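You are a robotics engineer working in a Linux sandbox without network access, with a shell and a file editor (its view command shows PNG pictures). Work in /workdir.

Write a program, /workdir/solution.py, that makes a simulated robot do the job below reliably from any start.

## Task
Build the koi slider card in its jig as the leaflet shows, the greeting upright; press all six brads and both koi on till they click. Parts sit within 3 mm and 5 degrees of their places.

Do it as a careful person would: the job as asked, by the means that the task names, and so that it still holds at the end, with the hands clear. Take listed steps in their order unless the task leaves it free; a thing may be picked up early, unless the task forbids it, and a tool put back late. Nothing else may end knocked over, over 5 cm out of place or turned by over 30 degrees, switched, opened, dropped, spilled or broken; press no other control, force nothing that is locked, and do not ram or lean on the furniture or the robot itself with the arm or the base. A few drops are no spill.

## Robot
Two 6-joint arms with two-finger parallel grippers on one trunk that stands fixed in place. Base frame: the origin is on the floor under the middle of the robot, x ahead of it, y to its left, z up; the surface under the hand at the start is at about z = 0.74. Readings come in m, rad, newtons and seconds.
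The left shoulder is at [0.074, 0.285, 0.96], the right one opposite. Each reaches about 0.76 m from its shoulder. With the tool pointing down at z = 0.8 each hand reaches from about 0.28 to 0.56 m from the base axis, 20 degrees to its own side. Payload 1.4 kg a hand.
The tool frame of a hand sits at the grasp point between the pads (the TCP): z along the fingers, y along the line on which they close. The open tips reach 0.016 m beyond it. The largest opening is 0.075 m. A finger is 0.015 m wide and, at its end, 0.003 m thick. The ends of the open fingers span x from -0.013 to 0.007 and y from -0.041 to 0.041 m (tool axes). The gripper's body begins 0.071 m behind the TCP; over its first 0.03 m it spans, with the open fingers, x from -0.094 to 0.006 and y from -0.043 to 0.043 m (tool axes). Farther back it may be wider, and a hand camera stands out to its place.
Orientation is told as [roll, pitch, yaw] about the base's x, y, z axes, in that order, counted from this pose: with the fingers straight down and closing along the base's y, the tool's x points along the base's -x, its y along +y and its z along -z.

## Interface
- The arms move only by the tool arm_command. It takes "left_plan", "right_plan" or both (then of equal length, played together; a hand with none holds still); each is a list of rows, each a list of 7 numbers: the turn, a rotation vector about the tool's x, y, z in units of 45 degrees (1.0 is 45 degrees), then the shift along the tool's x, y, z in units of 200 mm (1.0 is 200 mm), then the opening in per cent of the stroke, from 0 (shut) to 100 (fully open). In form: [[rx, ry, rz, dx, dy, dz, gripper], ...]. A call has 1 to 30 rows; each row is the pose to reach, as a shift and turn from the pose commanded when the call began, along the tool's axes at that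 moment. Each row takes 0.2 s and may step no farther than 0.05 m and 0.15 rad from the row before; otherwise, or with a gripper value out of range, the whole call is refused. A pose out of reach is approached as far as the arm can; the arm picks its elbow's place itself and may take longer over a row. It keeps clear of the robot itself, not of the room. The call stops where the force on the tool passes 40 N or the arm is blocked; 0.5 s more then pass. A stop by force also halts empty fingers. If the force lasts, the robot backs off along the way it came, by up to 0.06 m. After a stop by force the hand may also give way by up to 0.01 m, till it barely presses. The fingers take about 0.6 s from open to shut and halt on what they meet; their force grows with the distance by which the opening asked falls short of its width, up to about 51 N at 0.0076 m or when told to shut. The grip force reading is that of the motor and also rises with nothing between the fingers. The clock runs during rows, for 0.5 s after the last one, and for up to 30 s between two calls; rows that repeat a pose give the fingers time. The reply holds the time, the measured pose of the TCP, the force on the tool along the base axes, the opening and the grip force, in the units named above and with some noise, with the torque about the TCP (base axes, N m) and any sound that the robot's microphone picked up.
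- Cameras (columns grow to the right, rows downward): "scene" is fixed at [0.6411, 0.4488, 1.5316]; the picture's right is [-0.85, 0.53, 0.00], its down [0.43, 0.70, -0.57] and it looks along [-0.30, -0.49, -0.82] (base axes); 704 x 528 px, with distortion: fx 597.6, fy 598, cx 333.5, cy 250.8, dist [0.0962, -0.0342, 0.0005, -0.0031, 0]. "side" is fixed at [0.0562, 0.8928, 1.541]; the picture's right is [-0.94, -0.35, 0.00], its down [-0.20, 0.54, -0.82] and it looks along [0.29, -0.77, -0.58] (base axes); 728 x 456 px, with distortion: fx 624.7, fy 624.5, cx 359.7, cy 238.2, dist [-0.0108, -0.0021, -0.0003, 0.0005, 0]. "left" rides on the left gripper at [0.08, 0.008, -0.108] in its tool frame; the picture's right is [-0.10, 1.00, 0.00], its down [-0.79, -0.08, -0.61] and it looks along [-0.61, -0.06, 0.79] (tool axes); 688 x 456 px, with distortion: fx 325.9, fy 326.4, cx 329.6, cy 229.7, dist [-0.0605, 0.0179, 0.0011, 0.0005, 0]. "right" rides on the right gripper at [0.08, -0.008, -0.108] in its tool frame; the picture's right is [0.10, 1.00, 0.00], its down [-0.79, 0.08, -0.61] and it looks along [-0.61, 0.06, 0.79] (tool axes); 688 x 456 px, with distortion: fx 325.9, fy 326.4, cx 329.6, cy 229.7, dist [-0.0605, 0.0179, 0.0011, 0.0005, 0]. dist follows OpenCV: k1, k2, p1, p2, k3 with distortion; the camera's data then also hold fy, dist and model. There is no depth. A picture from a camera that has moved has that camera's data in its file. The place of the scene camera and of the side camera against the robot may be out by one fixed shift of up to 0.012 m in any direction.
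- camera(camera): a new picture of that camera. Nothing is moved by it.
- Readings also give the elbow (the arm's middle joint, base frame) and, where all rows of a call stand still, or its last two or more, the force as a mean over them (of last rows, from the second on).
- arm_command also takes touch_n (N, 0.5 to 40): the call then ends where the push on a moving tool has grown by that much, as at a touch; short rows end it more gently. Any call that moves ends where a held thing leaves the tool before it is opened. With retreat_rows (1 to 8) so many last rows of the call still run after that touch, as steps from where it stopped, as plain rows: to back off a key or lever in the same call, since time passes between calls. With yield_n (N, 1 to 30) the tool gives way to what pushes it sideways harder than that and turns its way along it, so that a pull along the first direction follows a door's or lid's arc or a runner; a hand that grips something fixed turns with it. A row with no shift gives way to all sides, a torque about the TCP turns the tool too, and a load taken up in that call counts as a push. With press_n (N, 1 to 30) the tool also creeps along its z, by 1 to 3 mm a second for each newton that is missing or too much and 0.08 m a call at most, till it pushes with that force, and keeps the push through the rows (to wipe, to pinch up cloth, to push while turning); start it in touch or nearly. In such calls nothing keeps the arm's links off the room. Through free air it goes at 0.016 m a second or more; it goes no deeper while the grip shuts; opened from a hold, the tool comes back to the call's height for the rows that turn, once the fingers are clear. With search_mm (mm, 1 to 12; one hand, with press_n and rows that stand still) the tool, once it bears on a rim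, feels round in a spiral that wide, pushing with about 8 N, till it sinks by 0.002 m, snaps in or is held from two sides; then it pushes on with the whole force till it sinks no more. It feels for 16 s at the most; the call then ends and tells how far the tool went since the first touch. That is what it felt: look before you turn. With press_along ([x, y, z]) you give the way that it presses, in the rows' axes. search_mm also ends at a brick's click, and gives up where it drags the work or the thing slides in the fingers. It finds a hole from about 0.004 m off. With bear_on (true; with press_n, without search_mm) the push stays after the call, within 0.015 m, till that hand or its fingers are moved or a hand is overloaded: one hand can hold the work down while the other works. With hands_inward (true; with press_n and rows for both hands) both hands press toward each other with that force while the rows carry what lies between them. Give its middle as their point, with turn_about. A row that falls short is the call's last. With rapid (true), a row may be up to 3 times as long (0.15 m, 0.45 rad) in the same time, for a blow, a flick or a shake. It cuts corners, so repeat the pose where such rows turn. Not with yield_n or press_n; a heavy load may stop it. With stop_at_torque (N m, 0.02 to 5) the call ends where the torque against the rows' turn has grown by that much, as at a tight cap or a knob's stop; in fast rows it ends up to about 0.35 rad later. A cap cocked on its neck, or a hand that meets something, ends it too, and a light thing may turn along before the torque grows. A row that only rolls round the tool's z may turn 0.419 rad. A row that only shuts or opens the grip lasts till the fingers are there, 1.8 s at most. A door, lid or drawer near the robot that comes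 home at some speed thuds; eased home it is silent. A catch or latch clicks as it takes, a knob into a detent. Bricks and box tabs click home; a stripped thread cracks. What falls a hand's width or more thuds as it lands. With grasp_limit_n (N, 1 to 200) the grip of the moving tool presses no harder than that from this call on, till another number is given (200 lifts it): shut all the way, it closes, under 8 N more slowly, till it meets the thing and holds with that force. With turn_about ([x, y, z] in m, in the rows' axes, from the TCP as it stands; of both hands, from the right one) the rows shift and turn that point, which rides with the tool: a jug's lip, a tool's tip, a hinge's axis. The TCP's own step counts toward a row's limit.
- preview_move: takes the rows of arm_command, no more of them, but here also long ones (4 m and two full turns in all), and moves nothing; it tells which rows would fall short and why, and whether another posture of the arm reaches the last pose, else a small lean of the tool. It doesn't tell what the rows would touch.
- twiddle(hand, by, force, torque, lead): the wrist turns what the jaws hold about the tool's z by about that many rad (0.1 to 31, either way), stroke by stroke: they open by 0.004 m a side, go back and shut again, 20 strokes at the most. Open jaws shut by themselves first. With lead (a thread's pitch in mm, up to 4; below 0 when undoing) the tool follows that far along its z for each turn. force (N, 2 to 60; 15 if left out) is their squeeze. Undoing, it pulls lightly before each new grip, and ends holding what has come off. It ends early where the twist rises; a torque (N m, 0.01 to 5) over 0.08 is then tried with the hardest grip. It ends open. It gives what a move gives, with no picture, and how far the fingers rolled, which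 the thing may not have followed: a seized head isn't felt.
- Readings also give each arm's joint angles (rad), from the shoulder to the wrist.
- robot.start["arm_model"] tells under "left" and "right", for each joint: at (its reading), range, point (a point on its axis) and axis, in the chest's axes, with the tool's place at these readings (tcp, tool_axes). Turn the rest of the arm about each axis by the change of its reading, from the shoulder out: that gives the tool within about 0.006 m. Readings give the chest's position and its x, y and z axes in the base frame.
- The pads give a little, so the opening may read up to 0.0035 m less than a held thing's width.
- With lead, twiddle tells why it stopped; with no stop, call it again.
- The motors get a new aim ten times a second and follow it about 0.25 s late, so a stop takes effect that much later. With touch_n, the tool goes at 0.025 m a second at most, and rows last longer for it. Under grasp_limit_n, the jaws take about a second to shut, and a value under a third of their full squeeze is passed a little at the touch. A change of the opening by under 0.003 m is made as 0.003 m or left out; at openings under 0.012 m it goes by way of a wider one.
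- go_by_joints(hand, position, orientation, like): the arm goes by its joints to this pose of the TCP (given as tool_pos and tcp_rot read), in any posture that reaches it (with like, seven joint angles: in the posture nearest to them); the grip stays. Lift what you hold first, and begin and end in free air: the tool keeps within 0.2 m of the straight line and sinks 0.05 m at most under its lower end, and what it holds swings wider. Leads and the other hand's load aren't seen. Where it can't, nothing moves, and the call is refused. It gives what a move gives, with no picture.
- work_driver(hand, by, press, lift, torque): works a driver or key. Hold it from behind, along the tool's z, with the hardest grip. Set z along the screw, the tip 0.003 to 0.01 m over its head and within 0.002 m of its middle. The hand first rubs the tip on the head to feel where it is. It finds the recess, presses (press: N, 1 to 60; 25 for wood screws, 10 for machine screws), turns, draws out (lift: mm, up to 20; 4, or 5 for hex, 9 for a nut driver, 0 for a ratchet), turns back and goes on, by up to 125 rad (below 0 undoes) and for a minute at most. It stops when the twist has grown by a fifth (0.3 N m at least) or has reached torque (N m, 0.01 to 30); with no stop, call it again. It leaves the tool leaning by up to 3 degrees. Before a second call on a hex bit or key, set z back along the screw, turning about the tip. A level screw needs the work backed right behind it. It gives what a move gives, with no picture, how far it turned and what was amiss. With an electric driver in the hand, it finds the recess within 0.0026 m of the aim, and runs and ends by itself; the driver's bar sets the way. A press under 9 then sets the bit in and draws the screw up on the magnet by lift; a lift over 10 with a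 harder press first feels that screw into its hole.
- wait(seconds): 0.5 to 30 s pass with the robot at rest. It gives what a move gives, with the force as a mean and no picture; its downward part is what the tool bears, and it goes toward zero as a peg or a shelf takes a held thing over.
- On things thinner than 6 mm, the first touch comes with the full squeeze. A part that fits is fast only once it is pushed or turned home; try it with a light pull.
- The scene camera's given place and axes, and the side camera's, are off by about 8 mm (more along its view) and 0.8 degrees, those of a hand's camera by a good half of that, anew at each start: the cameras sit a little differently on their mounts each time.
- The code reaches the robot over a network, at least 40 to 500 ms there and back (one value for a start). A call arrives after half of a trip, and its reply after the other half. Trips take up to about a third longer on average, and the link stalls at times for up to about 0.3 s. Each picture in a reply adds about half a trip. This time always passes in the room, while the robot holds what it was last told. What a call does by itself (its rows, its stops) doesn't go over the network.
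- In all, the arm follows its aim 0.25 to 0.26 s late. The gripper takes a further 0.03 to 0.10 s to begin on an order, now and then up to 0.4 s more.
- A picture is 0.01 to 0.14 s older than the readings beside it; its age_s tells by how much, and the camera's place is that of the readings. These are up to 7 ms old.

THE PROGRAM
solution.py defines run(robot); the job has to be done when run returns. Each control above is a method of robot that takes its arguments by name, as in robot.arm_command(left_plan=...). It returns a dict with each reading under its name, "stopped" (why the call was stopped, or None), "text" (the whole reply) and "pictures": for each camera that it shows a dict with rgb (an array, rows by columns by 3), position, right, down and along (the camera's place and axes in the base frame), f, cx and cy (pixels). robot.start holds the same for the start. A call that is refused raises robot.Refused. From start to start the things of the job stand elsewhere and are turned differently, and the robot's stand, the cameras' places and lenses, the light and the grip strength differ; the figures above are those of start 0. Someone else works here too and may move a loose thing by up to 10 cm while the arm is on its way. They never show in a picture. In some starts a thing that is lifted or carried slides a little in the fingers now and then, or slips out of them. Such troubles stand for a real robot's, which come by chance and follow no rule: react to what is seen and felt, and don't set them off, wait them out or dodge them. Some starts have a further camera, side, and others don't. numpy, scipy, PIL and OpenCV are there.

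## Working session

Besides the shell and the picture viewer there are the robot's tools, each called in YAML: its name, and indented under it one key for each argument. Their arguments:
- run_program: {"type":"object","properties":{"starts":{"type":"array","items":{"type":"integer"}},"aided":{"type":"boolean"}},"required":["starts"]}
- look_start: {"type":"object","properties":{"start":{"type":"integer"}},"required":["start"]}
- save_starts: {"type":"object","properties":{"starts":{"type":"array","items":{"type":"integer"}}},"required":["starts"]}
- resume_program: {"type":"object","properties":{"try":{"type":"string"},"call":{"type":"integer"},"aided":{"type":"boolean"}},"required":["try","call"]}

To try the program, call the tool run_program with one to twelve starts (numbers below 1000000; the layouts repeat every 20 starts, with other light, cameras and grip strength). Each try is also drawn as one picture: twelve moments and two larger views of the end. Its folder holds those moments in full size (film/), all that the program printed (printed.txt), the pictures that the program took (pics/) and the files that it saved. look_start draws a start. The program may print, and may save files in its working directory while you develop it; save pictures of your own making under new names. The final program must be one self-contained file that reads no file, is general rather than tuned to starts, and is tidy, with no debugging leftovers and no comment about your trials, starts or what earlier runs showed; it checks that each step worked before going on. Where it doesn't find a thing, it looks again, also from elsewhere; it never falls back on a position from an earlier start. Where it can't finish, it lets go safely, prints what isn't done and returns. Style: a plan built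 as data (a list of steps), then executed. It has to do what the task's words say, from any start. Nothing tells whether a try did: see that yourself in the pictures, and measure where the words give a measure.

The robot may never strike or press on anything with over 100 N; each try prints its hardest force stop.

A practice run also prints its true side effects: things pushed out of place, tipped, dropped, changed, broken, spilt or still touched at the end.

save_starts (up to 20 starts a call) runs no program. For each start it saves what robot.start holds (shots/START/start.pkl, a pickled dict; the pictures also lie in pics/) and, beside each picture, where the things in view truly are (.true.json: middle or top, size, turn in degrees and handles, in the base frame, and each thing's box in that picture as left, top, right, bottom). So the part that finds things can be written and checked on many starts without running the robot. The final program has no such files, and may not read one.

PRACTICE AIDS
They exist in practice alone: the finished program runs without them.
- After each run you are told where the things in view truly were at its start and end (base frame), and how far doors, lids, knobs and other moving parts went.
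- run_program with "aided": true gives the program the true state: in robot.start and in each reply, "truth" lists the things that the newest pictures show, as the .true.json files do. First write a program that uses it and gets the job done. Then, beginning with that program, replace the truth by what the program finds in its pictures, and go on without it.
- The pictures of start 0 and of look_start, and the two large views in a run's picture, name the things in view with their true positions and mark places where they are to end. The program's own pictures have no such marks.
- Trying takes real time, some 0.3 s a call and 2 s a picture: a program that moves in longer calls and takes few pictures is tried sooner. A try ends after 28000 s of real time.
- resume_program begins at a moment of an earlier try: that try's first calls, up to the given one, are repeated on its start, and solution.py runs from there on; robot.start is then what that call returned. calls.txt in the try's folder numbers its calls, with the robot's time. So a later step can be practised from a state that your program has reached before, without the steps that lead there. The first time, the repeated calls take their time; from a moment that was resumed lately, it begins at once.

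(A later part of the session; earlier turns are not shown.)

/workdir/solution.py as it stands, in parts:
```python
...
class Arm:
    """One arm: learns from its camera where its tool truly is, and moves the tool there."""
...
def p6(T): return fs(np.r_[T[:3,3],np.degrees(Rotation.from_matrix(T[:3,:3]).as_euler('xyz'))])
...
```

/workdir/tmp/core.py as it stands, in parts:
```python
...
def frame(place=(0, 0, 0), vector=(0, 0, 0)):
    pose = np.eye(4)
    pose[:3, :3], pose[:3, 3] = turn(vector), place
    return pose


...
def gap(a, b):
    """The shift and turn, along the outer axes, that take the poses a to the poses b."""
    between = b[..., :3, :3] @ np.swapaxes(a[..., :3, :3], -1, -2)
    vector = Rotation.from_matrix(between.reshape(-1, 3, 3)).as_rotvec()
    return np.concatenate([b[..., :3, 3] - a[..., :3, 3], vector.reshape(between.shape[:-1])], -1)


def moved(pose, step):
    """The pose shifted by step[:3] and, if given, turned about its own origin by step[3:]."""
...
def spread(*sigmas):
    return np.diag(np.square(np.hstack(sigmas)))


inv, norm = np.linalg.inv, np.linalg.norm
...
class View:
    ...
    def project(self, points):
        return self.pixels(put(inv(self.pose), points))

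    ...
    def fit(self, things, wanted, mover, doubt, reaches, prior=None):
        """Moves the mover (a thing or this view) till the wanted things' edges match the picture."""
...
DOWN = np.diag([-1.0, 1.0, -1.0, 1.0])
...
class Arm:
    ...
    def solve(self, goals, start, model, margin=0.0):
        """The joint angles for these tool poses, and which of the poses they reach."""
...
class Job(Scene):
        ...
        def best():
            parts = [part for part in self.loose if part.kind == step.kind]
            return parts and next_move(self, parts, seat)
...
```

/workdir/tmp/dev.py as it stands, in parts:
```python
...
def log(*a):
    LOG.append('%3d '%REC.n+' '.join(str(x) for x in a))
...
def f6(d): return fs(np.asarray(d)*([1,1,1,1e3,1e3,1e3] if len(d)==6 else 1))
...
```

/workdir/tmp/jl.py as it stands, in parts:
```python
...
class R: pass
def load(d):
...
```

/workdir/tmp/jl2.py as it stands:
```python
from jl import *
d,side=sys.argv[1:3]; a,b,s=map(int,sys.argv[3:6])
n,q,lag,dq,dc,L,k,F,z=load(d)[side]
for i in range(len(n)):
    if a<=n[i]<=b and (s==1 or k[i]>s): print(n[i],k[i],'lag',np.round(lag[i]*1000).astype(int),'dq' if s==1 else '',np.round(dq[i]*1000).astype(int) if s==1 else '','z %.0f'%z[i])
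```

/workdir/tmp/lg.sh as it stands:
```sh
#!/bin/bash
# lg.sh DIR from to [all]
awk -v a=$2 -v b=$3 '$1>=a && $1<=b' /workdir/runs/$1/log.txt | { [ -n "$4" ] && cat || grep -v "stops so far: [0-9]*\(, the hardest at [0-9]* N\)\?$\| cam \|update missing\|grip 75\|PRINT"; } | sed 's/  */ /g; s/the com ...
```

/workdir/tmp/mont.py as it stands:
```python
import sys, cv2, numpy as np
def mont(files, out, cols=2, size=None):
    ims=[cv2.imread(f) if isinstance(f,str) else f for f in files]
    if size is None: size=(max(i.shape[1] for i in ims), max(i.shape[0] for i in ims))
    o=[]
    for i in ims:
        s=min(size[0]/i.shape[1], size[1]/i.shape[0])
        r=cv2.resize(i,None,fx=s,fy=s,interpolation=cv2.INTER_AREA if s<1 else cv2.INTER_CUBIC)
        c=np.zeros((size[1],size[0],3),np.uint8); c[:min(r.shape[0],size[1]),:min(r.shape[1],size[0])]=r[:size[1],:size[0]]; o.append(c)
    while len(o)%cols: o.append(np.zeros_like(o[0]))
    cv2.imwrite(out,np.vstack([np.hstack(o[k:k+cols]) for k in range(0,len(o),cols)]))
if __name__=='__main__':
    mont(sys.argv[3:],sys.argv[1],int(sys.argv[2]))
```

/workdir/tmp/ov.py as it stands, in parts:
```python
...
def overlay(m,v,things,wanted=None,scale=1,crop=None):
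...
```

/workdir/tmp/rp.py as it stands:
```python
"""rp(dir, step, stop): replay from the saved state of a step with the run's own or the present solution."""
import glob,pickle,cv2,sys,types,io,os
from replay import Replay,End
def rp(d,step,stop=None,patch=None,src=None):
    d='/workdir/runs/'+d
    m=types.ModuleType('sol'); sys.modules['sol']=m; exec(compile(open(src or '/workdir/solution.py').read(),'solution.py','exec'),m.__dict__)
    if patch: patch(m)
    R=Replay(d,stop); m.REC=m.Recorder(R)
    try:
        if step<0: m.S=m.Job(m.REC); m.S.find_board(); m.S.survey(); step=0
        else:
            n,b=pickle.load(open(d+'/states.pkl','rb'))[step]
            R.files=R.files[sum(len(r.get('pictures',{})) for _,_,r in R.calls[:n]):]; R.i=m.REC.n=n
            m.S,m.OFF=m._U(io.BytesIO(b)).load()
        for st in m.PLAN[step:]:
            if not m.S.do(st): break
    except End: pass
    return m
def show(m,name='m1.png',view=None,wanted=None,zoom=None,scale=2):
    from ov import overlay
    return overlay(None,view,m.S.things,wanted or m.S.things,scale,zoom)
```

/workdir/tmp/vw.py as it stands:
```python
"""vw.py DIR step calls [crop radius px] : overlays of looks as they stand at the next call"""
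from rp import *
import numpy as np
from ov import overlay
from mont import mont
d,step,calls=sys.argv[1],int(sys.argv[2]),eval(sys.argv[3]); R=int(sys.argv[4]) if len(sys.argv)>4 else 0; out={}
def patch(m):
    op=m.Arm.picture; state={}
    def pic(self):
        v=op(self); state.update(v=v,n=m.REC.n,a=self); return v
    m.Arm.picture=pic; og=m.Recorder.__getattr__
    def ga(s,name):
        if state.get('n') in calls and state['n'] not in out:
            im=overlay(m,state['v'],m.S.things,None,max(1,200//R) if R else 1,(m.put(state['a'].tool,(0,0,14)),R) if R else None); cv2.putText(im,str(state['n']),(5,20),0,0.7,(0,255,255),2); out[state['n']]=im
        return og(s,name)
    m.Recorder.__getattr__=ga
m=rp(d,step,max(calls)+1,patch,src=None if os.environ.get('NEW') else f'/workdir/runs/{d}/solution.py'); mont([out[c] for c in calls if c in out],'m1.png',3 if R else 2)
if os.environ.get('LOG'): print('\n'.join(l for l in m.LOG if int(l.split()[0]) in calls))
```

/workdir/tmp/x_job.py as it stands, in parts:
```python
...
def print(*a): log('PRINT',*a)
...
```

View /workdir/tmp/m1.png

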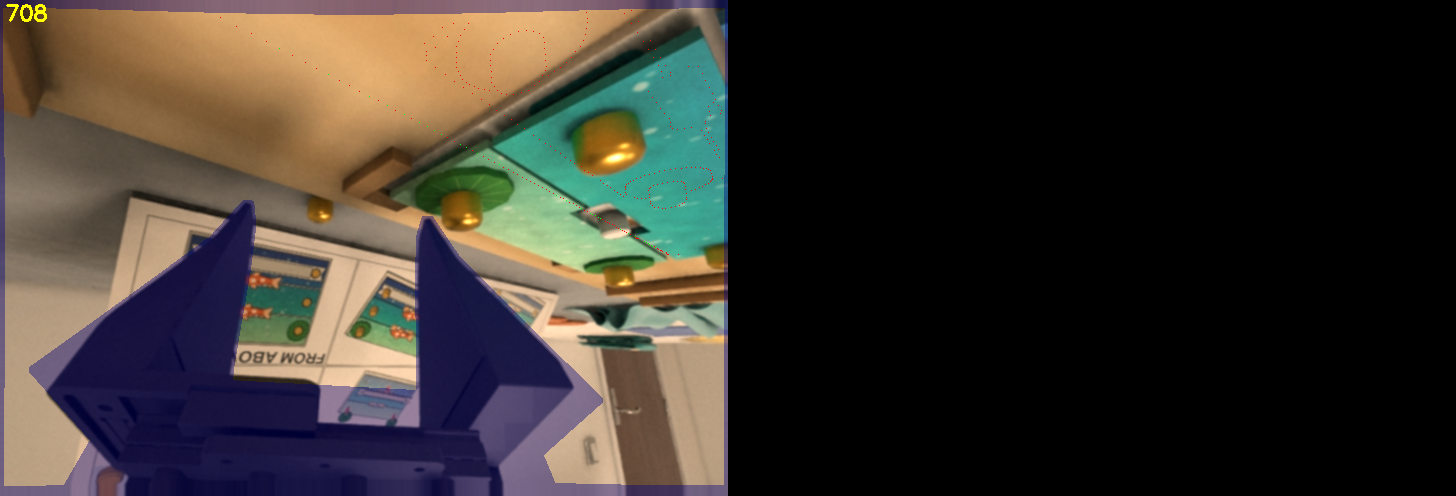

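```bash
cd /workdir/tmp; cat > rd.py <<'E'
import sys,pickle
d=sys.argv[1]; st,C=pickle.load(open(f'/workdir/runs/{d}/rec.pkl','rb')); s=sys.argv[2]
for i in range(int(sys.argv[3])-1,int(sys.argv[4])):
    n,kw,r=C[i]
    if n!='camera': print(i+1,len(kw.get(s+'_plan',[])),r[s+'_tool_pos'],r[s+'_tcp_rot'],'F',r[s+'_force'],'q',[x for k,x in enumerate(r[s+'_joint angles']) if k!=2],r['stopped'] or '')
E
python3 rd.py 031_start110 right 699 715 | cut -c1-200; OMP_NUM_THREADS=1 python3 jl2.py 031_start110 right 697 715 1; ./lg.sh 031_start110 659 700 a | grep -v "stops so" | cut -c1-170
```

```text
699 12 [0.4797, 0.1821, 0.7937] [-0.009, -0.801, 0.834] F [0.4, 0.7, 8.9] q [0.86, 1.127, 1.007, 0.206, 1.599, 0.019] 
700 7 [0.4811, 0.183, 0.7977] [-0.017, -0.813, 0.84] F [0.3, -1.0, 1.4] q [0.862, 1.121, 1.016, 0.194, 1.604, 0.014] stopped in row 7 (right hand): the arm was blocked; the commanded pose is now the m
701 2 [0.481, 0.183, 0.7974] [-0.018, -0.811, 0.841] F [-1.9, -1.6, 1.6] q [0.862, 1.121, 1.016, 0.194, 1.604, 0.014] 
702 1 [0.4803, 0.1834, 0.7973] [-0.012, -0.812, 0.836] F [-0.6, -2.3, 0.7] q [0.862, 1.121, 1.016, 0.194, 1.6, 0.017] 
703 3 [0.4767, 0.1801, 0.8099] [-0.012, -0.782, 0.838] F [0.8, 0.1, -1.1] q [0.862, 1.1, 0.986, 0.276, 1.6, 0.017] 
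704 3 [0.4767, 0.1801, 0.8097] [-0.012, -0.782, 0.838] F [1.2, 0.0, -0.2] q [0.862, 1.1, 0.986, 0.276, 1.6, 0.017] 
705 3 [0.4776, 0.1808, 0.8261] [-0.011, -0.787, 0.836] F [-0.7, -0.1, -0.7] q [0.862, 1.077, 0.967, 0.312, 1.6, 0.019] 
706 1 [0.477, 0.1815, 0.8277] [-0.002, -0.785, 0.833] F [-0.6, 0.5, -0.9] q [0.862, 1.075, 0.962, 0.319, 1.593, 0.021] 
707 12 [0.6502, 0.0189, 0.8307] [-0.019, -0.81, 0.578] F [-6.0, -3.0, -1.1] q [0.489, 1.307, 0.506, 0.518, 1.525, -0.061] 
709 1 [0.6507, 0.0192, 0.8326] [-0.019, -0.815, 0.578] F [-5.6, -2.1, 0.0] q [0.489, 1.307, 0.503, 0.518, 1.525, -0.061] 
710 1 [0.6508, 0.0192, 0.8327] [-0.019, -0.815, 0.578] F [-4.7, -3.1, -0.1] q [0.489, 1.307, 0.501, 0.518, 1.525, -0.061] 
711 2 [0.6353, 0.0144, 0.8063] [0.0, -0.733, 0.564] F [7.8, 4.0, 0.4] q [0.492, 1.316, 0.543, 0.55, 1.522, -0.052] stopped in row 2 (right hand): the force on the tool passed its limit at 40 N (the re
712 3 [0.6354, 0.0141, 0.832] [0.0, -0.744, 0.564] F [4.8, 2.4, -0.3] q [0.49, 1.285, 0.508, 0.606, 1.522, -0.054] 
713 3 [0.6351, 0.0146, 0.8314] [0.0, -0.742, 0.564] F [0.2, 0.1, -0.3] q [0.492, 1.286, 0.508, 0.606, 1.522, -0.054] 
714 2 [0.6302, 0.0123, 0.8279] [0.002, -0.717, 0.564] F [-8.3, -4.4, -1.1] q [0.492, 1.285, 0.513, 0.628, 1.522, -0.054] 
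715 13 [0.4178, -0.0531, 0.9428] [0.052, -0.073, 0.044] F [2.1, 1.0, 1.0] q [0.552, 0.756, 0.923, 1.374, 1.56, 0.506] 
697 3 lag [  0  20   6 -17  -3   1] dq [ 0  1 -1  0  0  0] z 798
698 1 lag [  0  20   7 -17  -3   1] dq [ 0  0 -1  1  0  0] z 798
699 12 lag [  0  75  36 136   1   0] dq [ 1  1 11 -5 -7  1] z 794
700 7 lag [0 0 0 0 0 0] dq [  1  -8   6 -10   4  -4] z 798
701 2 lag [ 0 -2  3 -4  0  0] dq [ 0  2 -3  4  0  0] z 797
702 1 lag [-1  0  0  0  2 -3] dq [ 0 -1  4 -3 -2  4] z 797
703 3 lag [ -1 -22  -4  -4   1   0] dq [  1 -21 -27  79  -2   0] z 810
704 3 lag [ -1 -22  -4  -3   1   0] dq [ 0  0  0 -1  0  0] z 810
705 3 lag [  0 -22  -3  -1   1  -1] dq [  0 -22 -22  39   0   1] z 826
706 1 lag [  0 -22   6 -10   9  -2] dq [-1  0 -8 10 -7  2] z 828
707 12 lag [ -5 -27  24 -20   1   1] dq [-373  232 -458  201  -68  -82] z 831
709 1 lag [ -5 -21  17 -14   2   1] dq [ 0 -6  7 -6  0  0] z 833
710 1 lag [ -5 -22  20 -16   2   1] dq [ 0  1 -3  2  0  0] z 833
711 2 lag [0 0 0 0 0 0] dq [ 4 16 28 38 -2  8] z 806
712 3 lag [  1  34 -52  28   1   0] dq [ -1 -36 -23  49  -1   0] z 832
713 3 lag [  0  29 -42  22   0  -1] dq [ 1  5 -9  6  1  1] z 831
714 2 lag [ -1  37 -79  26   1   0] dq [ 0 -3  6 21  0 -1] z 828
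715 13 lag [ -4  -4  34 -20  -3   0] dq [  59 -531  415  743   39  560] z 943
659 grip 75 width 75.1 force 0.2
659 ##### step 15 brad on the near left pin
659 === brad right at [-111.9 -343.9 0 0 0 0] final cost 1.33 grip [-120.1 -343.9 17.9 0 -40 0] seat [-44 74 13 0 0 45] release [-49.8 68.2 30.9 0 -40
663 cam right seen 475 sup 0.60 model err [0.6 -0.1 0.5 2.4 -1.8 -0.8] local err [0.6 -0.1 0.5]
663 fit brad seen 61 sup 0.87 [-111.8 -343 -0.1 0 0 0] mv [0.1 0.9 -0.1 0 0 0] 
667 lower left -0.8 calls 4 miss [-0.1 0.7 0.8 -1.3 -3.1 0.8] lag 1.7 Fz 0.7
668 cam right seen 433 sup 0.61 model err [0.4 0.3 0.1 2.7 -1.1 -0.4] local err [0.1 0.3 -0.1]
668 fit brad seen 63 sup 0.87 [-111.6 -342.9 -0.1 0 0 0] mv [0.3 0.1 0 0 0 0] 
672 lower left -0.3 calls 4 miss [-0.4 -0.2 0.3 2.8 1.4 0.8] lag 0.5 Fz 0.6
673 grip 0 width 13.0 force 31.5
674 fit brad seen 26 sup 0.54 [-111.7 -342.6 0 0 0 0] mv [-0.1 0.3 -0.9 0 0 0] 
678 cam right seen 395 sup 0.64 model err [1.7 0.2 1.9 9.4 0.2 -2.7] local err [1.7 0.2 1.9]
678 fit brad seen 26 sup 0.04 [-40.8 74 46.3 0.3 -0.7 44.6] mv [0 0.1 0.2 0 0 0] 
678 fit brad seen 25 sup 0.52 [-40.7 74.1 46.9 0.3 -0.7 44.6] mv [0.2 0.2 0.8 -0.1 0.1 0] 
682 lower left 0.5 calls 4 miss [0.1 0.3 -0.5 -1.2 -1.4 -3.2] lag 4.6 Fz 0.9
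683 cam right seen 313 sup 0.62 model err [1.5 -0.1 1.2 7.8 0.8 -3.2] local err [0.2 -0.3 -0.1]
683 fit brad seen 26 sup 0.19 [-43.9 73.6 29.8 0.1 0 45.1] mv [0 0.1 0.3 0 0 0] 
683 fit brad seen 25 sup 0.52 [-43.8 73.6 30.2 0.1 0 45.1] mv [0.1 0.1 0.7 -0.1 0.1 0] 
697 lower left 0.5 calls 14 miss [-1.5 -0.4 -0.5 -2.9 6.6 1.1] lag 12.4 Fz 3.1
698 grip 0 width 12.8 force 54.0
699 press 10 F [0.4, 0.7, 8.9] tool [-50.1 68.2 26.5 0.4 -40.1 44.8] w 12.8
```

```bash
cd /workdir/tmp; cat replay.py; cat > t1.py <<'E'
from rp import *
import numpy as np
V={}
def patch(m):
    op=m.Arm.picture
    def pic(self):
        v=op(self); V[m.REC.n]=(v,v.pose.copy(),self.tool,self.reading,self.angles,self.faults.copy(),self.eye.copy(),self.local.copy()); return v
    m.Arm.picture=pic
m=rp('031_start110',16,709,patch,src='/workdir/runs/031_start110/solution.py')
for n,(v,p,t,r,q,f,e,l) in V.items():
    print(n,'cam',m.p6(p),'tool',m.p6(t@m.DOWN),'read',m.p6(m.S.arms[1].stand@r@m.DOWN),q,'\n',f,m.p6(e),m.p6(l))
print(m.REC.calls[-2][2]['pictures'] if 'pictures' in m.REC.calls[-2][2] else m.REC.calls[-1][2].get('pictures'))
E
OMP_NUM_THREADS=1 python3 t1.py; ls ../runs/031_start110/pics | tail -70 | head -30; tail -135 ../runs/031_start110/calls.txt | head -14 | cut -c1-200
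```

```text
import glob,pickle,cv2,sys,runpy
class End(BaseException): pass
class Replay:
    class Refused(Exception): pass
    def __init__(s,d,stop=None):
        s.d=d; s.start,s.calls=pickle.load(open(d+'/rec.pkl','rb')); s.i=0; s.files=sorted((f for f in glob.glob(d+'/pics/*.png') if '/000_' not in f),key=lambda f:int(f.split('/')[-1].split('_')[0])); s.stop=stop or len(s.calls); s.files=s.files[len(s.files)-sum(len(r.get('pictures',{})) for n,k,r in s.calls):]
    def __getattr__(s,name):
        def f(**kw):
            if s.i>=s.stop: raise End
            n,k,rep=s.calls[s.i]; s.i+=1
            if n!=name or set(k)-{'grasp_limit_n'}!=set(kw)-{'grasp_limit_n'}: print('diverged at',s.i,n,name); raise End
            rep=dict(rep)
            if 'pictures' in rep: rep['pictures']={c:dict(v,rgb=cv2.imread(s.files.pop(0))[...,::-1].copy()) for c,v in rep['pictures'].items()}
            return rep
        return f
def replay(d,stop=None,patch=None):
    g={'__name__':'sol'}; import types; m=types.ModuleType('sol'); sys.modules['sol']=m; exec(compile(open('/workdir/solution.py').read(),'solution.py','exec'),m.__dict__)
    if patch: patch(m)
    try: m.run(Replay(d,stop))
    except End: pass
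    return m
if __name__=='__main__':
    m=replay(sys.argv[1],int(sys.argv[2]) if len(sys.argv)>2 else None); print('\n'.join(m.LOG))
708 cam [2.2 -156.5 92 102 3.1 124.5] tool [112.9 -88.9 62.6 0.8 -40.3 29.7] read [96.2 -87.1 81.7 -1.1 -46.4 33.1] [ 0.49  1.31  0.5   0.52  1.52 -0.06] 
 [-0.31 -0.26 -0.21  3.12  0.21  1.16  0.    0.17  0.    1.35  0.77  0.09  1.39  0.53  0.48  0.13 -0.47  0.12 -0.22  0.12  0.55  0.23 -0.14  0.36] [79.8 -2.4 -106.2 -37.8 -0.1 84.4] [0 0 0 0 0 0]
{'right': {'position': array([ 0.54, -0.06,  0.85]), 'right': array([-0.59,  0.8 , -0.08]), 'down': array([0.04, 0.13, 0.99]), 'along': array([ 0.81,  0.58, -0.11]), 'f': 325.9, 'cx': 329.6, 'cy': 229.7, 'fy': 326.4, 'dist': array([-0.06,  0.02,  0.  ,  0.  ,  0.  ]), 'model': 'radial', 'age_s': 0.046}}
788_left.json
788_left.png
792_left.json
792_left.png
794_left.json
794_left.png
796_left.json
796_left.png
798_left.json
798_left.png
800_left.json
800_left.png
806_left.json
806_left.png
808_left.json
808_left.png
810_left.json
810_left.png
812_left.json
812_left.png
815_left.json
815_left.png
818_left.json
818_left.png
822_right.json
822_right.png
828_right.json
828_right.png
830_right.json
830_right.png
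703 1108.5 s arm_command
704 1109.8 s arm_command
705 1111.2 s arm_command
706 1112.5 s arm_command
707 1133.2 s arm_command
708 1133.4 s camera
709 1134.6 s arm_command
710 1135.5 s arm_command
711 1137.1 s arm_command
712 1138.4 s arm_command
713 1139.7 s arm_command
714 1140.8 s arm_command
715 1144.1 s arm_command
716 1144.2 s camera
```

```bash
cd /workdir/runs/031_start110; ls pics/*.png | wc -l; python3 - <<'E'
import pickle,glob,json
st,C=pickle.load(open('rec.pkl','rb'))
P=[(i+1,c,v['position']) for i,(n,k,r) in enumerate(C) for c,v in r.get('pictures',{}).items()]
F=sorted((f for f in glob.glob('pics/*.png') if '/000_' not in f),key=lambda f:int(f.split('/')[-1].split('_')[0]))
print(len(P),len(F))
for (i,c,p),f in zip(P,F):
    if 670<i<730: print(i,c,p.round(4),f,json.load(open(f[:-4]+'.json')).get('position'))
E
ls film
```

```text
163
159 159
674 right [ 0.2853 -0.2554  0.7998] pics/728_right.png [0.2853, -0.2554, 0.7998]
678 right [0.3994 0.0801 0.847 ] pics/733_right.png [0.3994, 0.0801, 0.847]
683 right [0.3973 0.079  0.8319] pics/738_right.png [0.3973, 0.079, 0.8319]
708 right [ 0.5411 -0.0585  0.846 ] pics/764_right.png [0.5411, -0.0585, 0.846]
716 right [ 0.3315 -0.0697  1.0442] pics/772_right.png [0.3315, -0.0697, 1.0442]
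719 left [0.4271 0.2379 0.8805] pics/775_left.png [0.4271, 0.2379, 0.8805]
721 left [0.5443 0.1647 0.9571] pics/777_left.png [0.5443, 0.1647, 0.9571]
724 left [0.5611 0.1362 0.9547] pics/780_left.png [0.5611, 0.1362, 0.9547]
726 left [0.5966 0.1927 0.9252] pics/782_left.png [0.5966, 0.1927, 0.9252]
00_0s.png
01_45s.png
02_102s.png
03_160s.png
04_251s.png
05_351s.png
06_537s.png
07_740s.png
08_917s.png
09_1073s.png
10_1337s.png
11_1560s.png
```

```bash
cd /workdir/runs/031_start110; python3 - <<'E'
import cv2,numpy as np
a=[cv2.imread(f'pics/{n}_right.png') for n in (733,738,764,772)]
cv2.imwrite('/workdir/tmp/m1.png',np.vstack([np.hstack(a[:2]),np.hstack(a[2:])]))
E
cat pics/764_right.json | head -50 | tr -d ' \n'; sed -n 703,716p calls.txt; cat printed.txt | head -20
```

```text
{"position":[0.5411,-0.0585,0.846],"right":[-0.5878,0.8046,-0.0835],"down":[0.0397,0.1318,0.9904],"along":[0.808,0.5789,-0.1094],"f":325.9,"cx":329.6,"cy":229.7,"fy":326.4,"dist":[-0.0605,0.0179,0.0011,0.0005,0],"model":"radial","age_s":0.046}703 1108.5 s arm_command
704 1109.8 s arm_command
705 1111.2 s arm_command
706 1112.5 s arm_command
707 1133.2 s arm_command
708 1133.4 s camera
709 1134.6 s arm_command
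710 1135.5 s arm_command
711 1137.1 s arm_command
712 1138.4 s arm_command
713 1139.7 s arm_command
714 1140.8 s arm_command
715 1144.1 s arm_command
716 1144.2 s camera
```

View /workdir/tmp/m1.png

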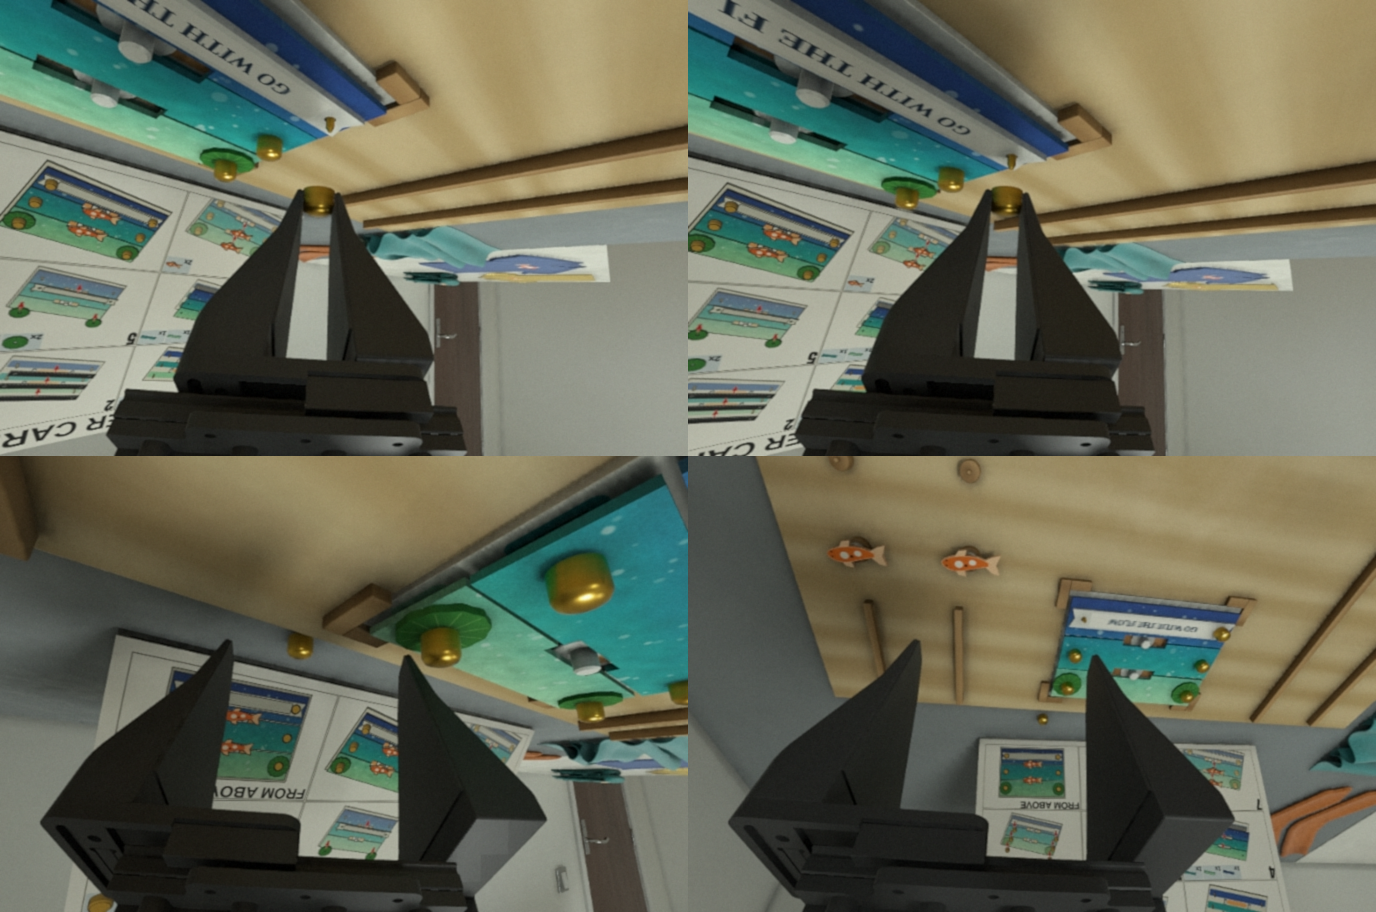

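```bash
cd /workdir/tmp; cat >> t1.py <<'E'
v,p=V[708][:2]; S=m.S; best=None
for dz in(0,-10,-20,-30,-40):
  for dx in(0,-10):
    v.pose=m.moved(p,(dx,0,dz)); f=v.fit(S.things,[S.jig]+S.built,v,m.spread([20]*3,[0.05]*3),(25,15,9,5,4,3,3))
    print(dz,dx,f.seen,'%.2f'%f.support,m.f6(m.gap(p,f.pose)))
    if best is None or f.support>best.support: best=f
from ov import overlay
v.pose=best.pose; cv2.imwrite('m1.png',overlay(m,v,S.things,None,1,None))
E
OMP_NUM_THREADS=1 python3 t1.py | tail -10; grep " cam right" ../runs/031_start110/log.txt | tail -22 | cut -c1-120
```

```text
0 0 350 0.13 [1.2 -2.5 -4.1 -1.9 6 2]
0 -10 363 0.11 [-7.2 0.7 -5.8 0.7 6.4 -16.4]
-10 0 341 0.16 [-2.6 -0.3 -13.7 -13.8 -23.1 -21.6]
-10 -10 385 0.12 [-7.7 0.9 -12.3 -19.3 13.3 -8.2]
-20 0 381 0.12 [-3.1 -7.4 -18 -7.6 -2.7 7.7]
-20 -10 382 0.12 [-11.3 5.2 -14.2 -15.7 24.3 7.4]
-30 0 341 0.12 [7.3 -2.1 -33.6 -24.4 7.1 2.6]
-30 -10 389 0.15 [-1.1 3.4 -41.7 1.8 11.2 36.6]
-40 0 380 0.14 [5.2 0.1 -42.4 11.6 45.9 39.8]
-40 -10 395 0.19 [-14.3 4.2 -43.3 2.9 -6.5 10.1]
125 cam right seen 956 sup 0.66 model err [-1.7 -1.1 0.6 -1.2 2.7 -0.2] local err [-1.3 -0.2 -0.3]
127 cam right seen 743 sup 0.81 model err [-2.8 0.5 0 0.6 3 4.5] local err [-2.8 0.5 0]
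131 cam right seen 554 sup 0.75 model err [-2.2 0.8 -0.3 0.4 1.3 4.1] local err [-0.3 0 -0.3]
138 cam right seen 351 sup 0.68 model err [-1.6 1.2 0 1.1 1.4 3.3] local err [0.2 0.4 0.2]
142 cam right seen 649 sup 0.61 model err [1.2 -0.2 0.5 0.9 -1.5 -1.8] local err [1.2 -0.2 0.5]
148 cam right seen 606 sup 0.61 model err [1.2 -0.6 0.3 1 -1.1 -2.6] local err [0.3 -0.4 0]
162 cam right seen 900 sup 0.75 model err [0 -0.3 0.2 1.9 0.9 -0.8] local err [-0.9 0.1 0]
424 cam right seen 225 sup 0.91 model err [-1.2 1.2 -2.4 -1.1 7.3 2.1] local err [-1.2 1.2 -2.4]
428 cam right seen 220 sup 0.87 model err [0.2 0.3 -1 1 3.2 2.1] local err [0.2 -0.1 0.1]
434 cam right seen 195 sup 0.79 model err [0.4 -0.1 -0.3 0.7 1.6 2.6] local err [0.3 -0.3 0.2]
438 cam right seen 407 sup 0.66 model err [-0.2 -1.3 0.4 -3.1 1.4 2.1] local err [-0.2 -1.3 0.4]
444 cam right seen 344 sup 0.60 model err [-0.7 -1.1 0.6 -3 1.1 2] local err [-0.4 -0.1 0.1]
456 cam right seen 410 sup 0.63 model err [-0.7 -0.8 0.4 -2.8 0.4 1.2] local err [-0.2 0.1 -0.2]
663 cam right seen 475 sup 0.60 model err [0.6 -0.1 0.5 2.4 -1.8 -0.8] local err [0.6 -0.1 0.5]
668 cam right seen 433 sup 0.61 model err [0.4 0.3 0.1 2.7 -1.1 -0.4] local err [0.1 0.3 -0.1]
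678 cam right seen 395 sup 0.64 model err [1.7 0.2 1.9 9.4 0.2 -2.7] local err [1.7 0.2 1.9]
683 cam right seen 313 sup 0.62 model err [1.5 -0.1 1.2 7.8 0.8 -3.2] local err [0.2 -0.3 -0.1]
764 cam right seen 358 sup 0.56 model err [-0.7 -0.8 0.2 -1.6 1 -0.1] local err [-0.7 -0.8 0.2]
770 cam right seen 589 sup 0.57 model err [-0.4 0.4 0 1.2 0.6 0.8] local err [-0.4 0.4 0]
772 cam right seen 309 sup 0.70 model err [-0.5 0.6 0.1 1.5 0.9 0.2] local err [-0.5 0.6 0.1]
775 cam right seen 444 sup 0.68 model err [0.4 -0.4 -0.3 -1 -1.3 -0.6] local err [0.4 -0.4 -0.3]
835 cam right seen 758 sup 0.50 model err [-0.3 0.6 0.4 2.1 -0.5 0.8] local err [-0.3 0.6 0.4]
```

View /workdir/tmp/m1.png

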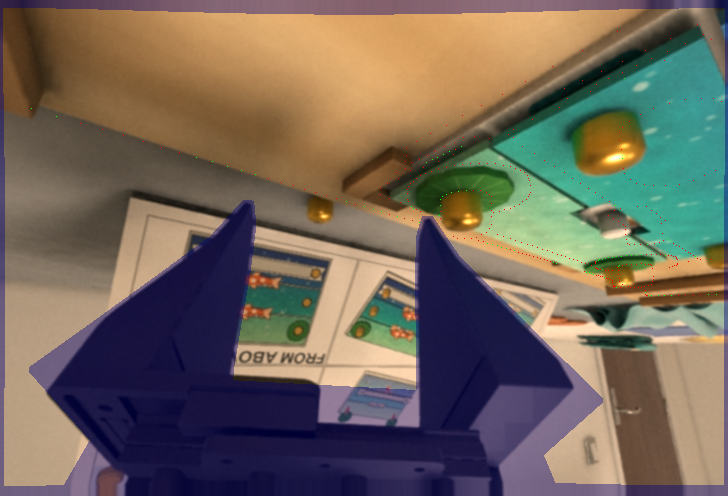

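```bash
cd /workdir/tmp; python3 - <<'E'
s=open('t1.py').read(); s=s[:s.index('v,p=V[708]')]
s+='''v,p=V[708][:2]; S=m.S
P=np.array([(0,-74,16),(44,-74,19),(22,0,16),(44,74,19),(120.7,-89.2,-3.5),(0,74,16),(-21,-89,10)],float)
U=np.array([(609,141),(461,209),(612,225),(620,276),(320,209),(722,256),(700,30)],float)
from scipy.optimize import least_squares
def r(x): v.pose=m.moved(p,x*(1,1,1,.01,.01,.01)); return (v.project(P)-U).ravel()
x=least_squares(r,np.zeros(6)); print(x.x,x.fun)
f=v.fit(S.things,[S.jig]+S.built,v,m.spread([20]*3,[0.05]*3),(9,5,4,3,3)); print(f.support,m.f6(m.gap(p,f.pose)))
a=S.arms[1]; T=f.pose@m.inv(a.eye); print('true tool',m.p6(T@m.DOWN),a.solve(T[None],a.angles,a.true,-1))
'''
open('t1.py','w').write(s)
E
OMP_NUM_THREADS=1 python3 t1.py | tail -4
```

```text
{'right': {'position': array([ 0.54, -0.06,  0.85]), 'right': array([-0.59,  0.8 , -0.08]), 'down': array([0.04, 0.13, 0.99]), 'along': array([ 0.81,  0.58, -0.11]), 'f': 325.9, 'cx': 329.6, 'cy': 229.7, 'fy': 326.4, 'dist': array([-0.06,  0.02,  0.  ,  0.  ,  0.  ]), 'model': 'radial', 'age_s': 0.046}}
[-24.21 -11.07 -21.67  -4.09   9.12   0.43] [-3.2   0.36  1.27 -0.83  1.05  6.33 -2.83 -1.73  2.18  0.09  0.86 -2.39  1.02 -1.18]
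0.6235827664399093 [-25.4 -10.2 -25 -39 77.8 -1.6]
true tool [84.9 -100.6 26.5 1.1 -35.3 29.4] (array([[ 0.49,  1.22,  0.78,  0.42,  1.53, -0.06]]), array([ True]))
```

```bash
cd /workdir/tmp; cat > t2.py <<'E'
from jl import *
d=sys.argv[1]; side=sys.argv[2]; want=eval(sys.argv[3])
st,C=pickle.load(open(f'/workdir/runs/{d}/rec.pkl','rb')); r=R(); r.start=st; a=Arm(r,side)
np.set_printoptions(precision=3)
for n in want:
    a.reply=C[n-2][2] if C[n-2][0]!='camera' else C[n-3][2]; cmd=a.reading; q=a.angles; print('call',n,cmd[:3,3],q)
    for row in np.array(C[n-1][1][side+'_plan']):
        p=cmd@frame(row[3:6]*200,row[:3]*np.pi/4); qq,ok=a.solve(p[None],q,a.nominal,-0.1); q=qq[0]; print('  ',p[:3,3].round(1),Rotation.from_matrix((p@DOWN)[:3,:3]).as_euler('xyz'),q,ok)
    print('   ->',C[n-1][2][side+'_tool_pos'],C[n-1][2]['text'].split('\n')[-2:],C[n-1][2]['time'])
print(st['arm_model'][side])
E
python3 t2.py 031_start110 right '[707,711,712]'
```

```text
call 707 [477.  181.5 827.7] [0.861 1.077 0.961 0.32  1.593 0.02 ]
   [506.9 162.9 827.6] [-0.005 -0.788  0.795] [0.805 1.111 0.896 0.347 1.583 0.007] [ True]
   [535.3 142.4 827.5] [-0.008 -0.792  0.758] [ 0.75   1.145  0.831  0.374  1.573 -0.006] [ True]
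   [561.7 119.3 827.4] [-0.011 -0.799  0.721] [ 0.695  1.167  0.792  0.383  1.563 -0.018] [ True]
   [585.8  93.7 827.2] [-0.015 -0.812  0.684] [ 0.64   1.173  0.79   0.368  1.553 -0.03 ] [ True]
   [608.2  66.7 827. ] [-0.019 -0.823  0.648] [ 0.585  1.178  0.787  0.354  1.544 -0.042] [ True]
   [628.7  39.6 826.9] [-0.022 -0.83   0.612] [ 0.532  1.191  0.765  0.357  1.534 -0.054] [ True]
   [639.  30. 827.] [-0.022 -0.817  0.598] [ 0.512  1.243  0.653  0.428  1.53  -0.059] [ True]
   [646.4  22.3 827. ] [-0.022 -0.81   0.586] [ 0.496  1.287  0.561  0.485  1.527 -0.063] [ True]
   [650.4  17.6 827.1] [-0.022 -0.806  0.58 ] [ 0.486  1.314  0.505  0.517  1.526 -0.065] [ True]
   [651.5  16.2 827.1] [-0.022 -0.805  0.578] [ 0.484  1.322  0.489  0.527  1.525 -0.065] [ True]
   [651.5  16.2 827.1] [-0.022 -0.805  0.578] [ 0.484  1.322  0.489  0.527  1.525 -0.065] [ True]
   [651.5  16.2 827.1] [-0.022 -0.805  0.578] [ 0.484  1.322  0.489  0.527  1.525 -0.065] [ True]
   -> [0.6502, 0.0189, 0.8307] ['chest axes: [[1.0, 0.0, 0.0], [0.0, 1.0, 0.0], [0.0, 0.0, 1.0]]', 'stops so far: 1'] 1133.2
call 711 [650.8  19.2 832.7] [ 0.488  1.304  0.507  0.516  1.524 -0.062]
   [650.6  23.7 845. ] [-0.004 -0.826  0.572] [ 0.491  1.308  0.458  0.552  1.516 -0.055] [ True]
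   [650.6  23.7 845. ] [-0.004 -0.826  0.572] [ 0.491  1.308  0.458  0.552  1.516 -0.055] [ True]
   -> [0.6353, 0.0144, 0.8063] ['stops so far: 2, the hardest at 40 N', 'stopped in row 2 (right hand): the force on the tool passed its limit at 40 N (the readings are from after the stop); the commanded pose is now the measured one'] 1137.1
call 712 [635.3  14.4 806.3] [ 0.491  1.32   0.535  0.555  1.522 -0.054]
   [635.3  14.4 816.2] [-0.    -0.733  0.564] [ 0.491  1.317  0.503  0.59   1.522 -0.054] [ True]
   [635.4  14.4 826.2] [-0.    -0.733  0.564] [ 0.491  1.318  0.46   0.631  1.522 -0.054] [ True]
   [635.4  14.4 826.2] [-0.    -0.733  0.564] [ 0.491  1.318  0.46   0.631  1.522 -0.054] [ True]
   -> [0.6354, 0.0141, 0.832] ['chest axes: [[1.0, 0.0, 0.0], [0.0, 1.0, 0.0], [0.0, 0.0, 1.0]]', 'stops so far: 2, the hardest at 40 N'] 1138.4
{'at': [0.57352, 0.32847, 0.0, 1.51076, 1.29137, 1.56416, 0.57386], 'range': [[-2.58309, 3.01942], [-1.53589, 2.05949], [0.0, 0.0], [0.03491, 3.05433], [-1.53589, 1.53589], [0.03491, 3.10669], [-2.05949, 2.05949]], 'point': [[0.06, -0.3, -0.0409], [0.0768, -0.2891, 0.0], [0.0768, -0.2891, 0.0], [0.1483, -0.2429, 0.2499], [0.3601, -0.1061, 0.2428], [0.394, -0.0842, 0.1692], [0.361, -0.1053, 0.1335]], 'axis': [[0.0, 0.0, 1.0], [-0.5426, 0.84, 0.0], [0.0, 0.0, 0.0], [-0.5426, 0.84, 0.0], [-0.5426, 0.84, 0.0], [-0.8399, -0.5426, -0.0111], [0.0058, 0.0116, -0.9999]], 'slides': [False, False, False, False, False, False, False], 'tcp': [0.3178, -0.1037, 0.0022], 'tool_axes': [[-1.0, 0.0003, -0.0058], [0.0003, 0.9999, 0.0116], [0.0058, 0.0116, -0.9999]]}
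```

```bash
cd /workdir/tmp; cat > t3.py <<'E'
import glob,pickle,re,numpy as np
rows=[]
for d in sorted(glob.glob('/workdir/runs/0[23]*')):
    try: st,C=pickle.load(open(d+'/rec.pkl','rb')); L=open(d+'/log.txt').read().split('\n')
    except Exception: continue
    cam={int(l.split()[0]):l for l in L if ' cam ' in l}; last={}
    for i,(n,k,r) in enumerate(C):
        for s in('left','right'):
            if s+'_joint angles' in r: last[s]=r[s+'_joint angles']
        if n=='camera' and k['camera'] in last and last[k['camera']][3]<0.62 and i>45:
            l=cam.get(i+1,''); m=re.search(r'sup (\S+) model err (\[.*?\])',l)
            rows.append((last[k['camera']][3],d[-11:],i+1,k['camera'][0],last[k['camera']][4],m.groups() if m else 'NOFIT'))
for r in sorted(rows)[:70]: print(*r)
print(len(rows))
E
python3 t3.py
```

```text
0.033 /029_start0 849 r 1.321 NOFIT
0.428 /027_start9 62 l 0.686 NOFIT
0.506 31_start110 708 r 0.518 NOFIT
0.513 /029_start0 825 l 0.981 ('0.70', '[-0.8 1.6 -0.7 -0.3 0.4 2.4]')
0.539 /029_start0 847 r 1.237 ('0.73', '[-0.1 -1.5 -0.6 -2.2 1.4 -3.2]')
0.548 31_start110 812 r 0.843 NOFIT
0.564 /029_start5 1096 l 0.916 ('0.98', '[0.1 0.3 0.4 0.8 -1.1 1.5]')
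0.567 029_start11 339 l 1.237 ('0.78', '[-0.4 0.8 0.5 -1 -0.2 0.1]')
0.572 31_start110 804 r 0.494 NOFIT
0.576 31_start110 777 r 0.483 NOFIT
0.618 /029_start5 1098 l 0.843 ('0.94', '[-0.2 0.1 0.5 1.2 -1.4 0.6]')
11
```

```bash
cd /workdir/tmp; python3 rd.py 031_start110 right 774 779 | cut -c1-200;python3 rd.py 031_start110 right 801 813 | cut -c1-200; OMP_NUM_THREADS=1 timeout 560 python3 vw.py 031_start110 16 '[716,777,804,812]'
```

```text
774 6 [0.5128, 0.0433, 0.8227] [-0.061, 0.508, 2.618] F [2.2, 0.4, -0.4] q [0.853, 1.164, 0.826, 0.976, 2.054, -1.824] 
776 22 [0.6477, 0.0125, 0.8192] [-0.037, -0.792, 0.588] F [-7.1, -3.2, -0.8] q [0.483, 1.29, 0.576, 0.483, 1.532, -0.073] 
778 1 [0.6495, 0.0131, 0.8224] [-0.039, -0.8, 0.59] F [-6.0, -3.5, -0.1] q [0.483, 1.29, 0.567, 0.483, 1.532, -0.073] 
779 2 [0.6467, 0.0117, 0.8159] [-0.038, -0.782, 0.592] F [3.1, 0.6, -0.5] q [0.483, 1.297, 0.569, 0.492, 1.532, -0.077] 
801 0 [0.2195, -0.311, 0.9907] [-0.007, -0.06, 0.042] F [-0.2, 0.9, 0.6] q [-0.044, -0.316, 2.039, 1.36, 1.573, -0.087] 
802 0 [0.2195, -0.3111, 0.9905] [-0.007, -0.06, 0.042] F [0.7, -0.6, 0.0] q [-0.044, -0.316, 2.039, 1.36, 1.573, -0.087] 
803 21 [0.6477, 0.0096, 0.8183] [-0.035, -0.786, 0.581] F [-6.6, -3.3, -0.1] q [0.48, 1.292, 0.572, 0.494, 1.534, -0.072] 
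805 1 [0.6499, 0.0105, 0.8219] [-0.037, -0.794, 0.583] F [-5.7, -3.3, 0.6] q [0.48, 1.292, 0.562, 0.492, 1.534, -0.072] 
806 2 [0.6499, 0.009, 0.8208] [-0.038, -0.788, 0.581] F [1.3, 1.7, 0.5] q [0.478, 1.302, 0.543, 0.51, 1.536, -0.073] 
807 1 [0.6498, 0.009, 0.8206] [-0.038, -0.788, 0.581] F [0.5, -0.1, -1.0] q [0.478, 1.302, 0.543, 0.51, 1.536, -0.073] 
808 2 [0.6483, 0.0081, 0.821] [-0.038, -0.775, 0.579] F [-6.6, -3.7, -0.8] q [0.48, 1.311, 0.52, 0.538, 1.539, -0.072] 
809 9 [0.5711, 0.032, 0.8431] [-0.004, -0.611, 0.569] F [2.3, 1.8, 0.4] q [0.578, 1.103, 0.763, 0.665, 1.58, 0.007] 
811 10 [0.5802, 0.0175, 0.8376] [-0.077, -0.583, 1.124] F [-6.5, -4.2, -0.3] q [0.515, 1.215, 0.548, 0.843, 1.316, -0.517] 
813 2 [0.5739, 0.0135, 0.837] [-0.053, -0.55, 1.11] F [-14.7, -8.5, -2.4] q [0.513, 1.237, 0.494, 0.915, 1.318, -0.518] 
```

View /workdir/tmp/m1.png

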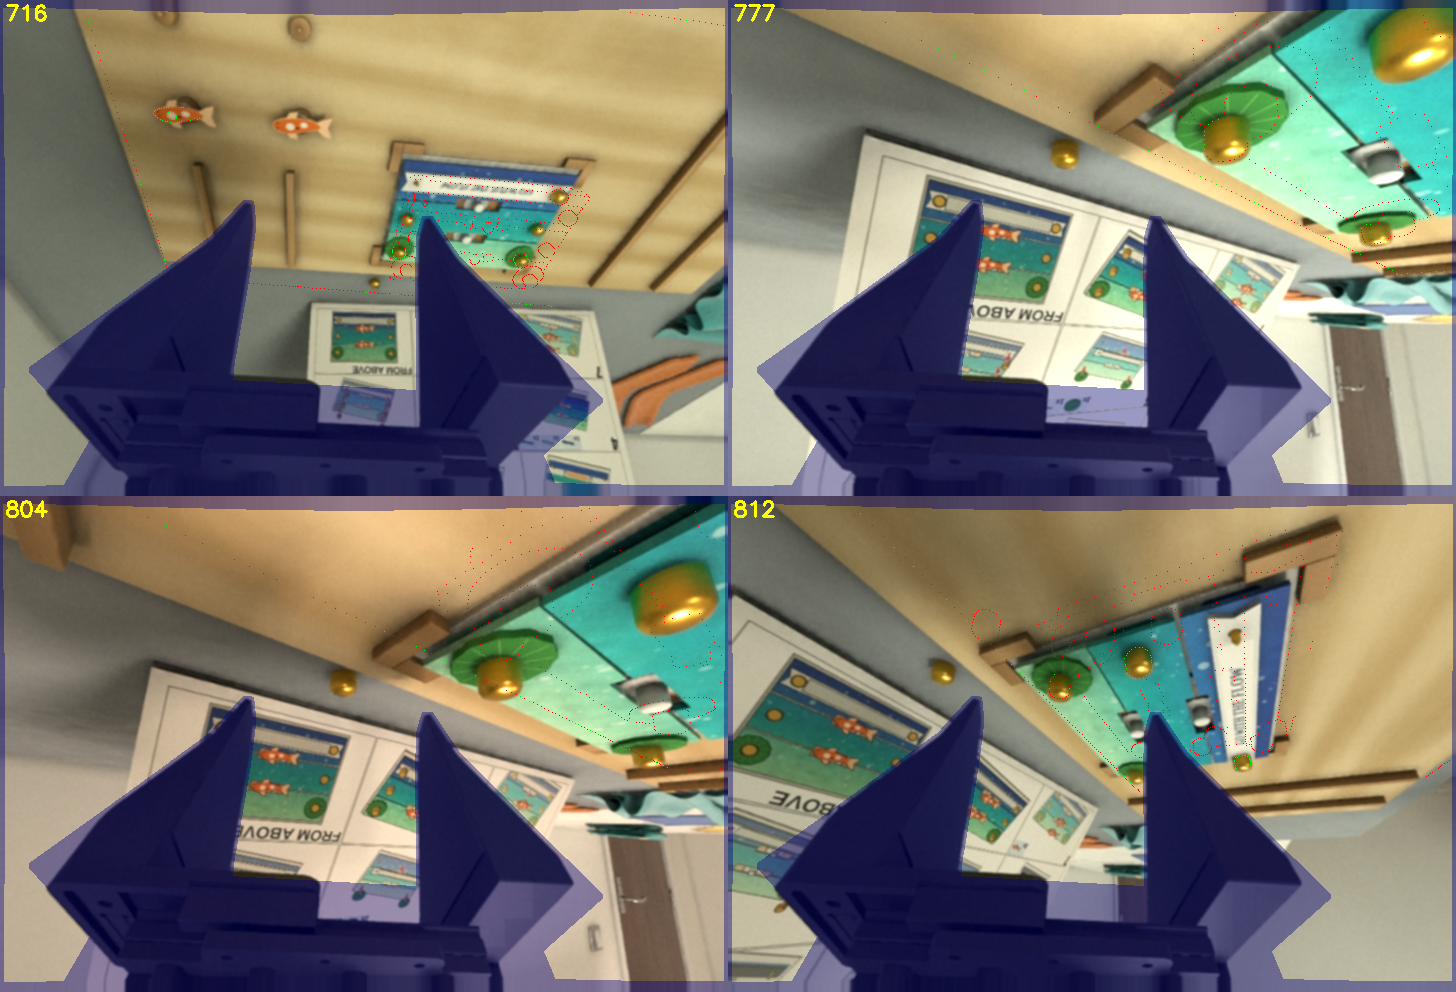

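```bash
cd /workdir/tmp; cat > t4.py <<'E'
from rp import *
import numpy as np
from scipy.optimize import least_squares
V={}
def patch(m):
    op=m.Arm.picture
    def pic(self):
        v=op(self); V[m.REC.n]=(v,v.pose.copy(),self.tool,self.angles,self.faults.copy(),list(m.S.built)); return v
    m.Arm.picture=pic
    import pickle
m=rp('031_start110',16,813,patch,src='/workdir/runs/031_start110/solution.py')
S=m.S; a=S.arms[1]; a.local=np.eye(4)
B=dict(mr=(0,-74,16),fr=(44,-74,19),fl=(44,74,19),ml=(0,74,16),nl=(-44,74,19),lo=(120.7,-89.2,-3.5),sf=(22,0,16),sn=(-22,0,16),k1=(-90,-190,17),k2=(-90,-290,17))
G={716:dict(mr=(408,220),fr=(400,252),fl=(521,259),ml=(539,229),nl=(560,197),lo=(375,283),k1=(298,125),k2=(180,113)),
777:dict(mr=(1410-728,45),fr=(1227-728,138),fl=(1376-728,235),lo=(1064-728,153),sf=(1383-728,170)),
804:dict(mr=(672,600-496),fr=(500,678-496),fl=(648,755-496),lo=(343,682-496),sf=(652,702-496)),
812:dict(mr=(1138-728,662-496),fr=(1061-728,687-496),fl=(1135-728,778-496),lo=(942-728,671-496),sf=(1133-728,731-496),sn=(1201-728,719-496),nl=(1242-728,763-496))}
np.set_printoptions(precision=3)
for n,g in G.items():
    v,p,t,q,f,b=V[n]; P=np.array([B[k] for k in g],float); U=np.array(list(g.values()),float); a.faults=f
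    def r(x): v.pose=m.moved(p,x*(1,1,1,.01,.01,.01)); return np.r_[(v.project(P)-U).ravel(),x*0.05]
    x=least_squares(r,np.zeros(6)); fit=v.fit([S.jig]+b,[S.jig]+b,v,m.spread([20]*3,[0.05]*3),(9,5,4,3,3))
    T=fit.pose@m.inv(a.eye); print(n,'%.2f'%fit.support,'tool err',m.f6(m.gap(t,T)),'dq',a.solve(T[None],q,a.true,-1)[0][0]-q,q,m.REC.calls[n-1][2]['pictures']['right']['age_s'])
E
OMP_NUM_THREADS=1 timeout 570 python3 t4.py; sed -n '773,779p;800,812p' ../runs/031_start110/calls.txt | tr '\n' ';'
```

```text
773 1313.6 s arm_command;774 1315.5 s arm_command;775 1315.7 s camera;776 1337.1 s arm_command;777 1337.2 s camera;778 1338.4 s arm_command;779 1339.5 s arm_command;800 1395.1 s camera;801 1426.7 s arm_command;802 1431.4 s arm_command;803 1436.3 s arm_command;804 1436.5 s camera;805 1437.6 s arm_command;806 1438.7 s arm_command;807 1439.6 s arm_command;808 1463.5 s arm_command;809 1466.0 s arm_command;810 1466.2 s camera;811 1469.3 s arm_command;812 1469.4 s camera;Traceback (most recent call last):
  File "/workdir/tmp/t4.py", line 23, in <module>
    T=fit.pose@m.inv(a.eye); print(n,'%.2f'%fit.support,'tool err',m.f6(m.gap(t,T)),'dq',a.solve(T[None],q,a.true,-1)[0][0]-q,q,m.REC.calls[n-1][2]['pictures']['right']['age_s'])
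                                                                                                                                ~~~~~~~~~~~^^^^^
IndexError: list index out of range
```

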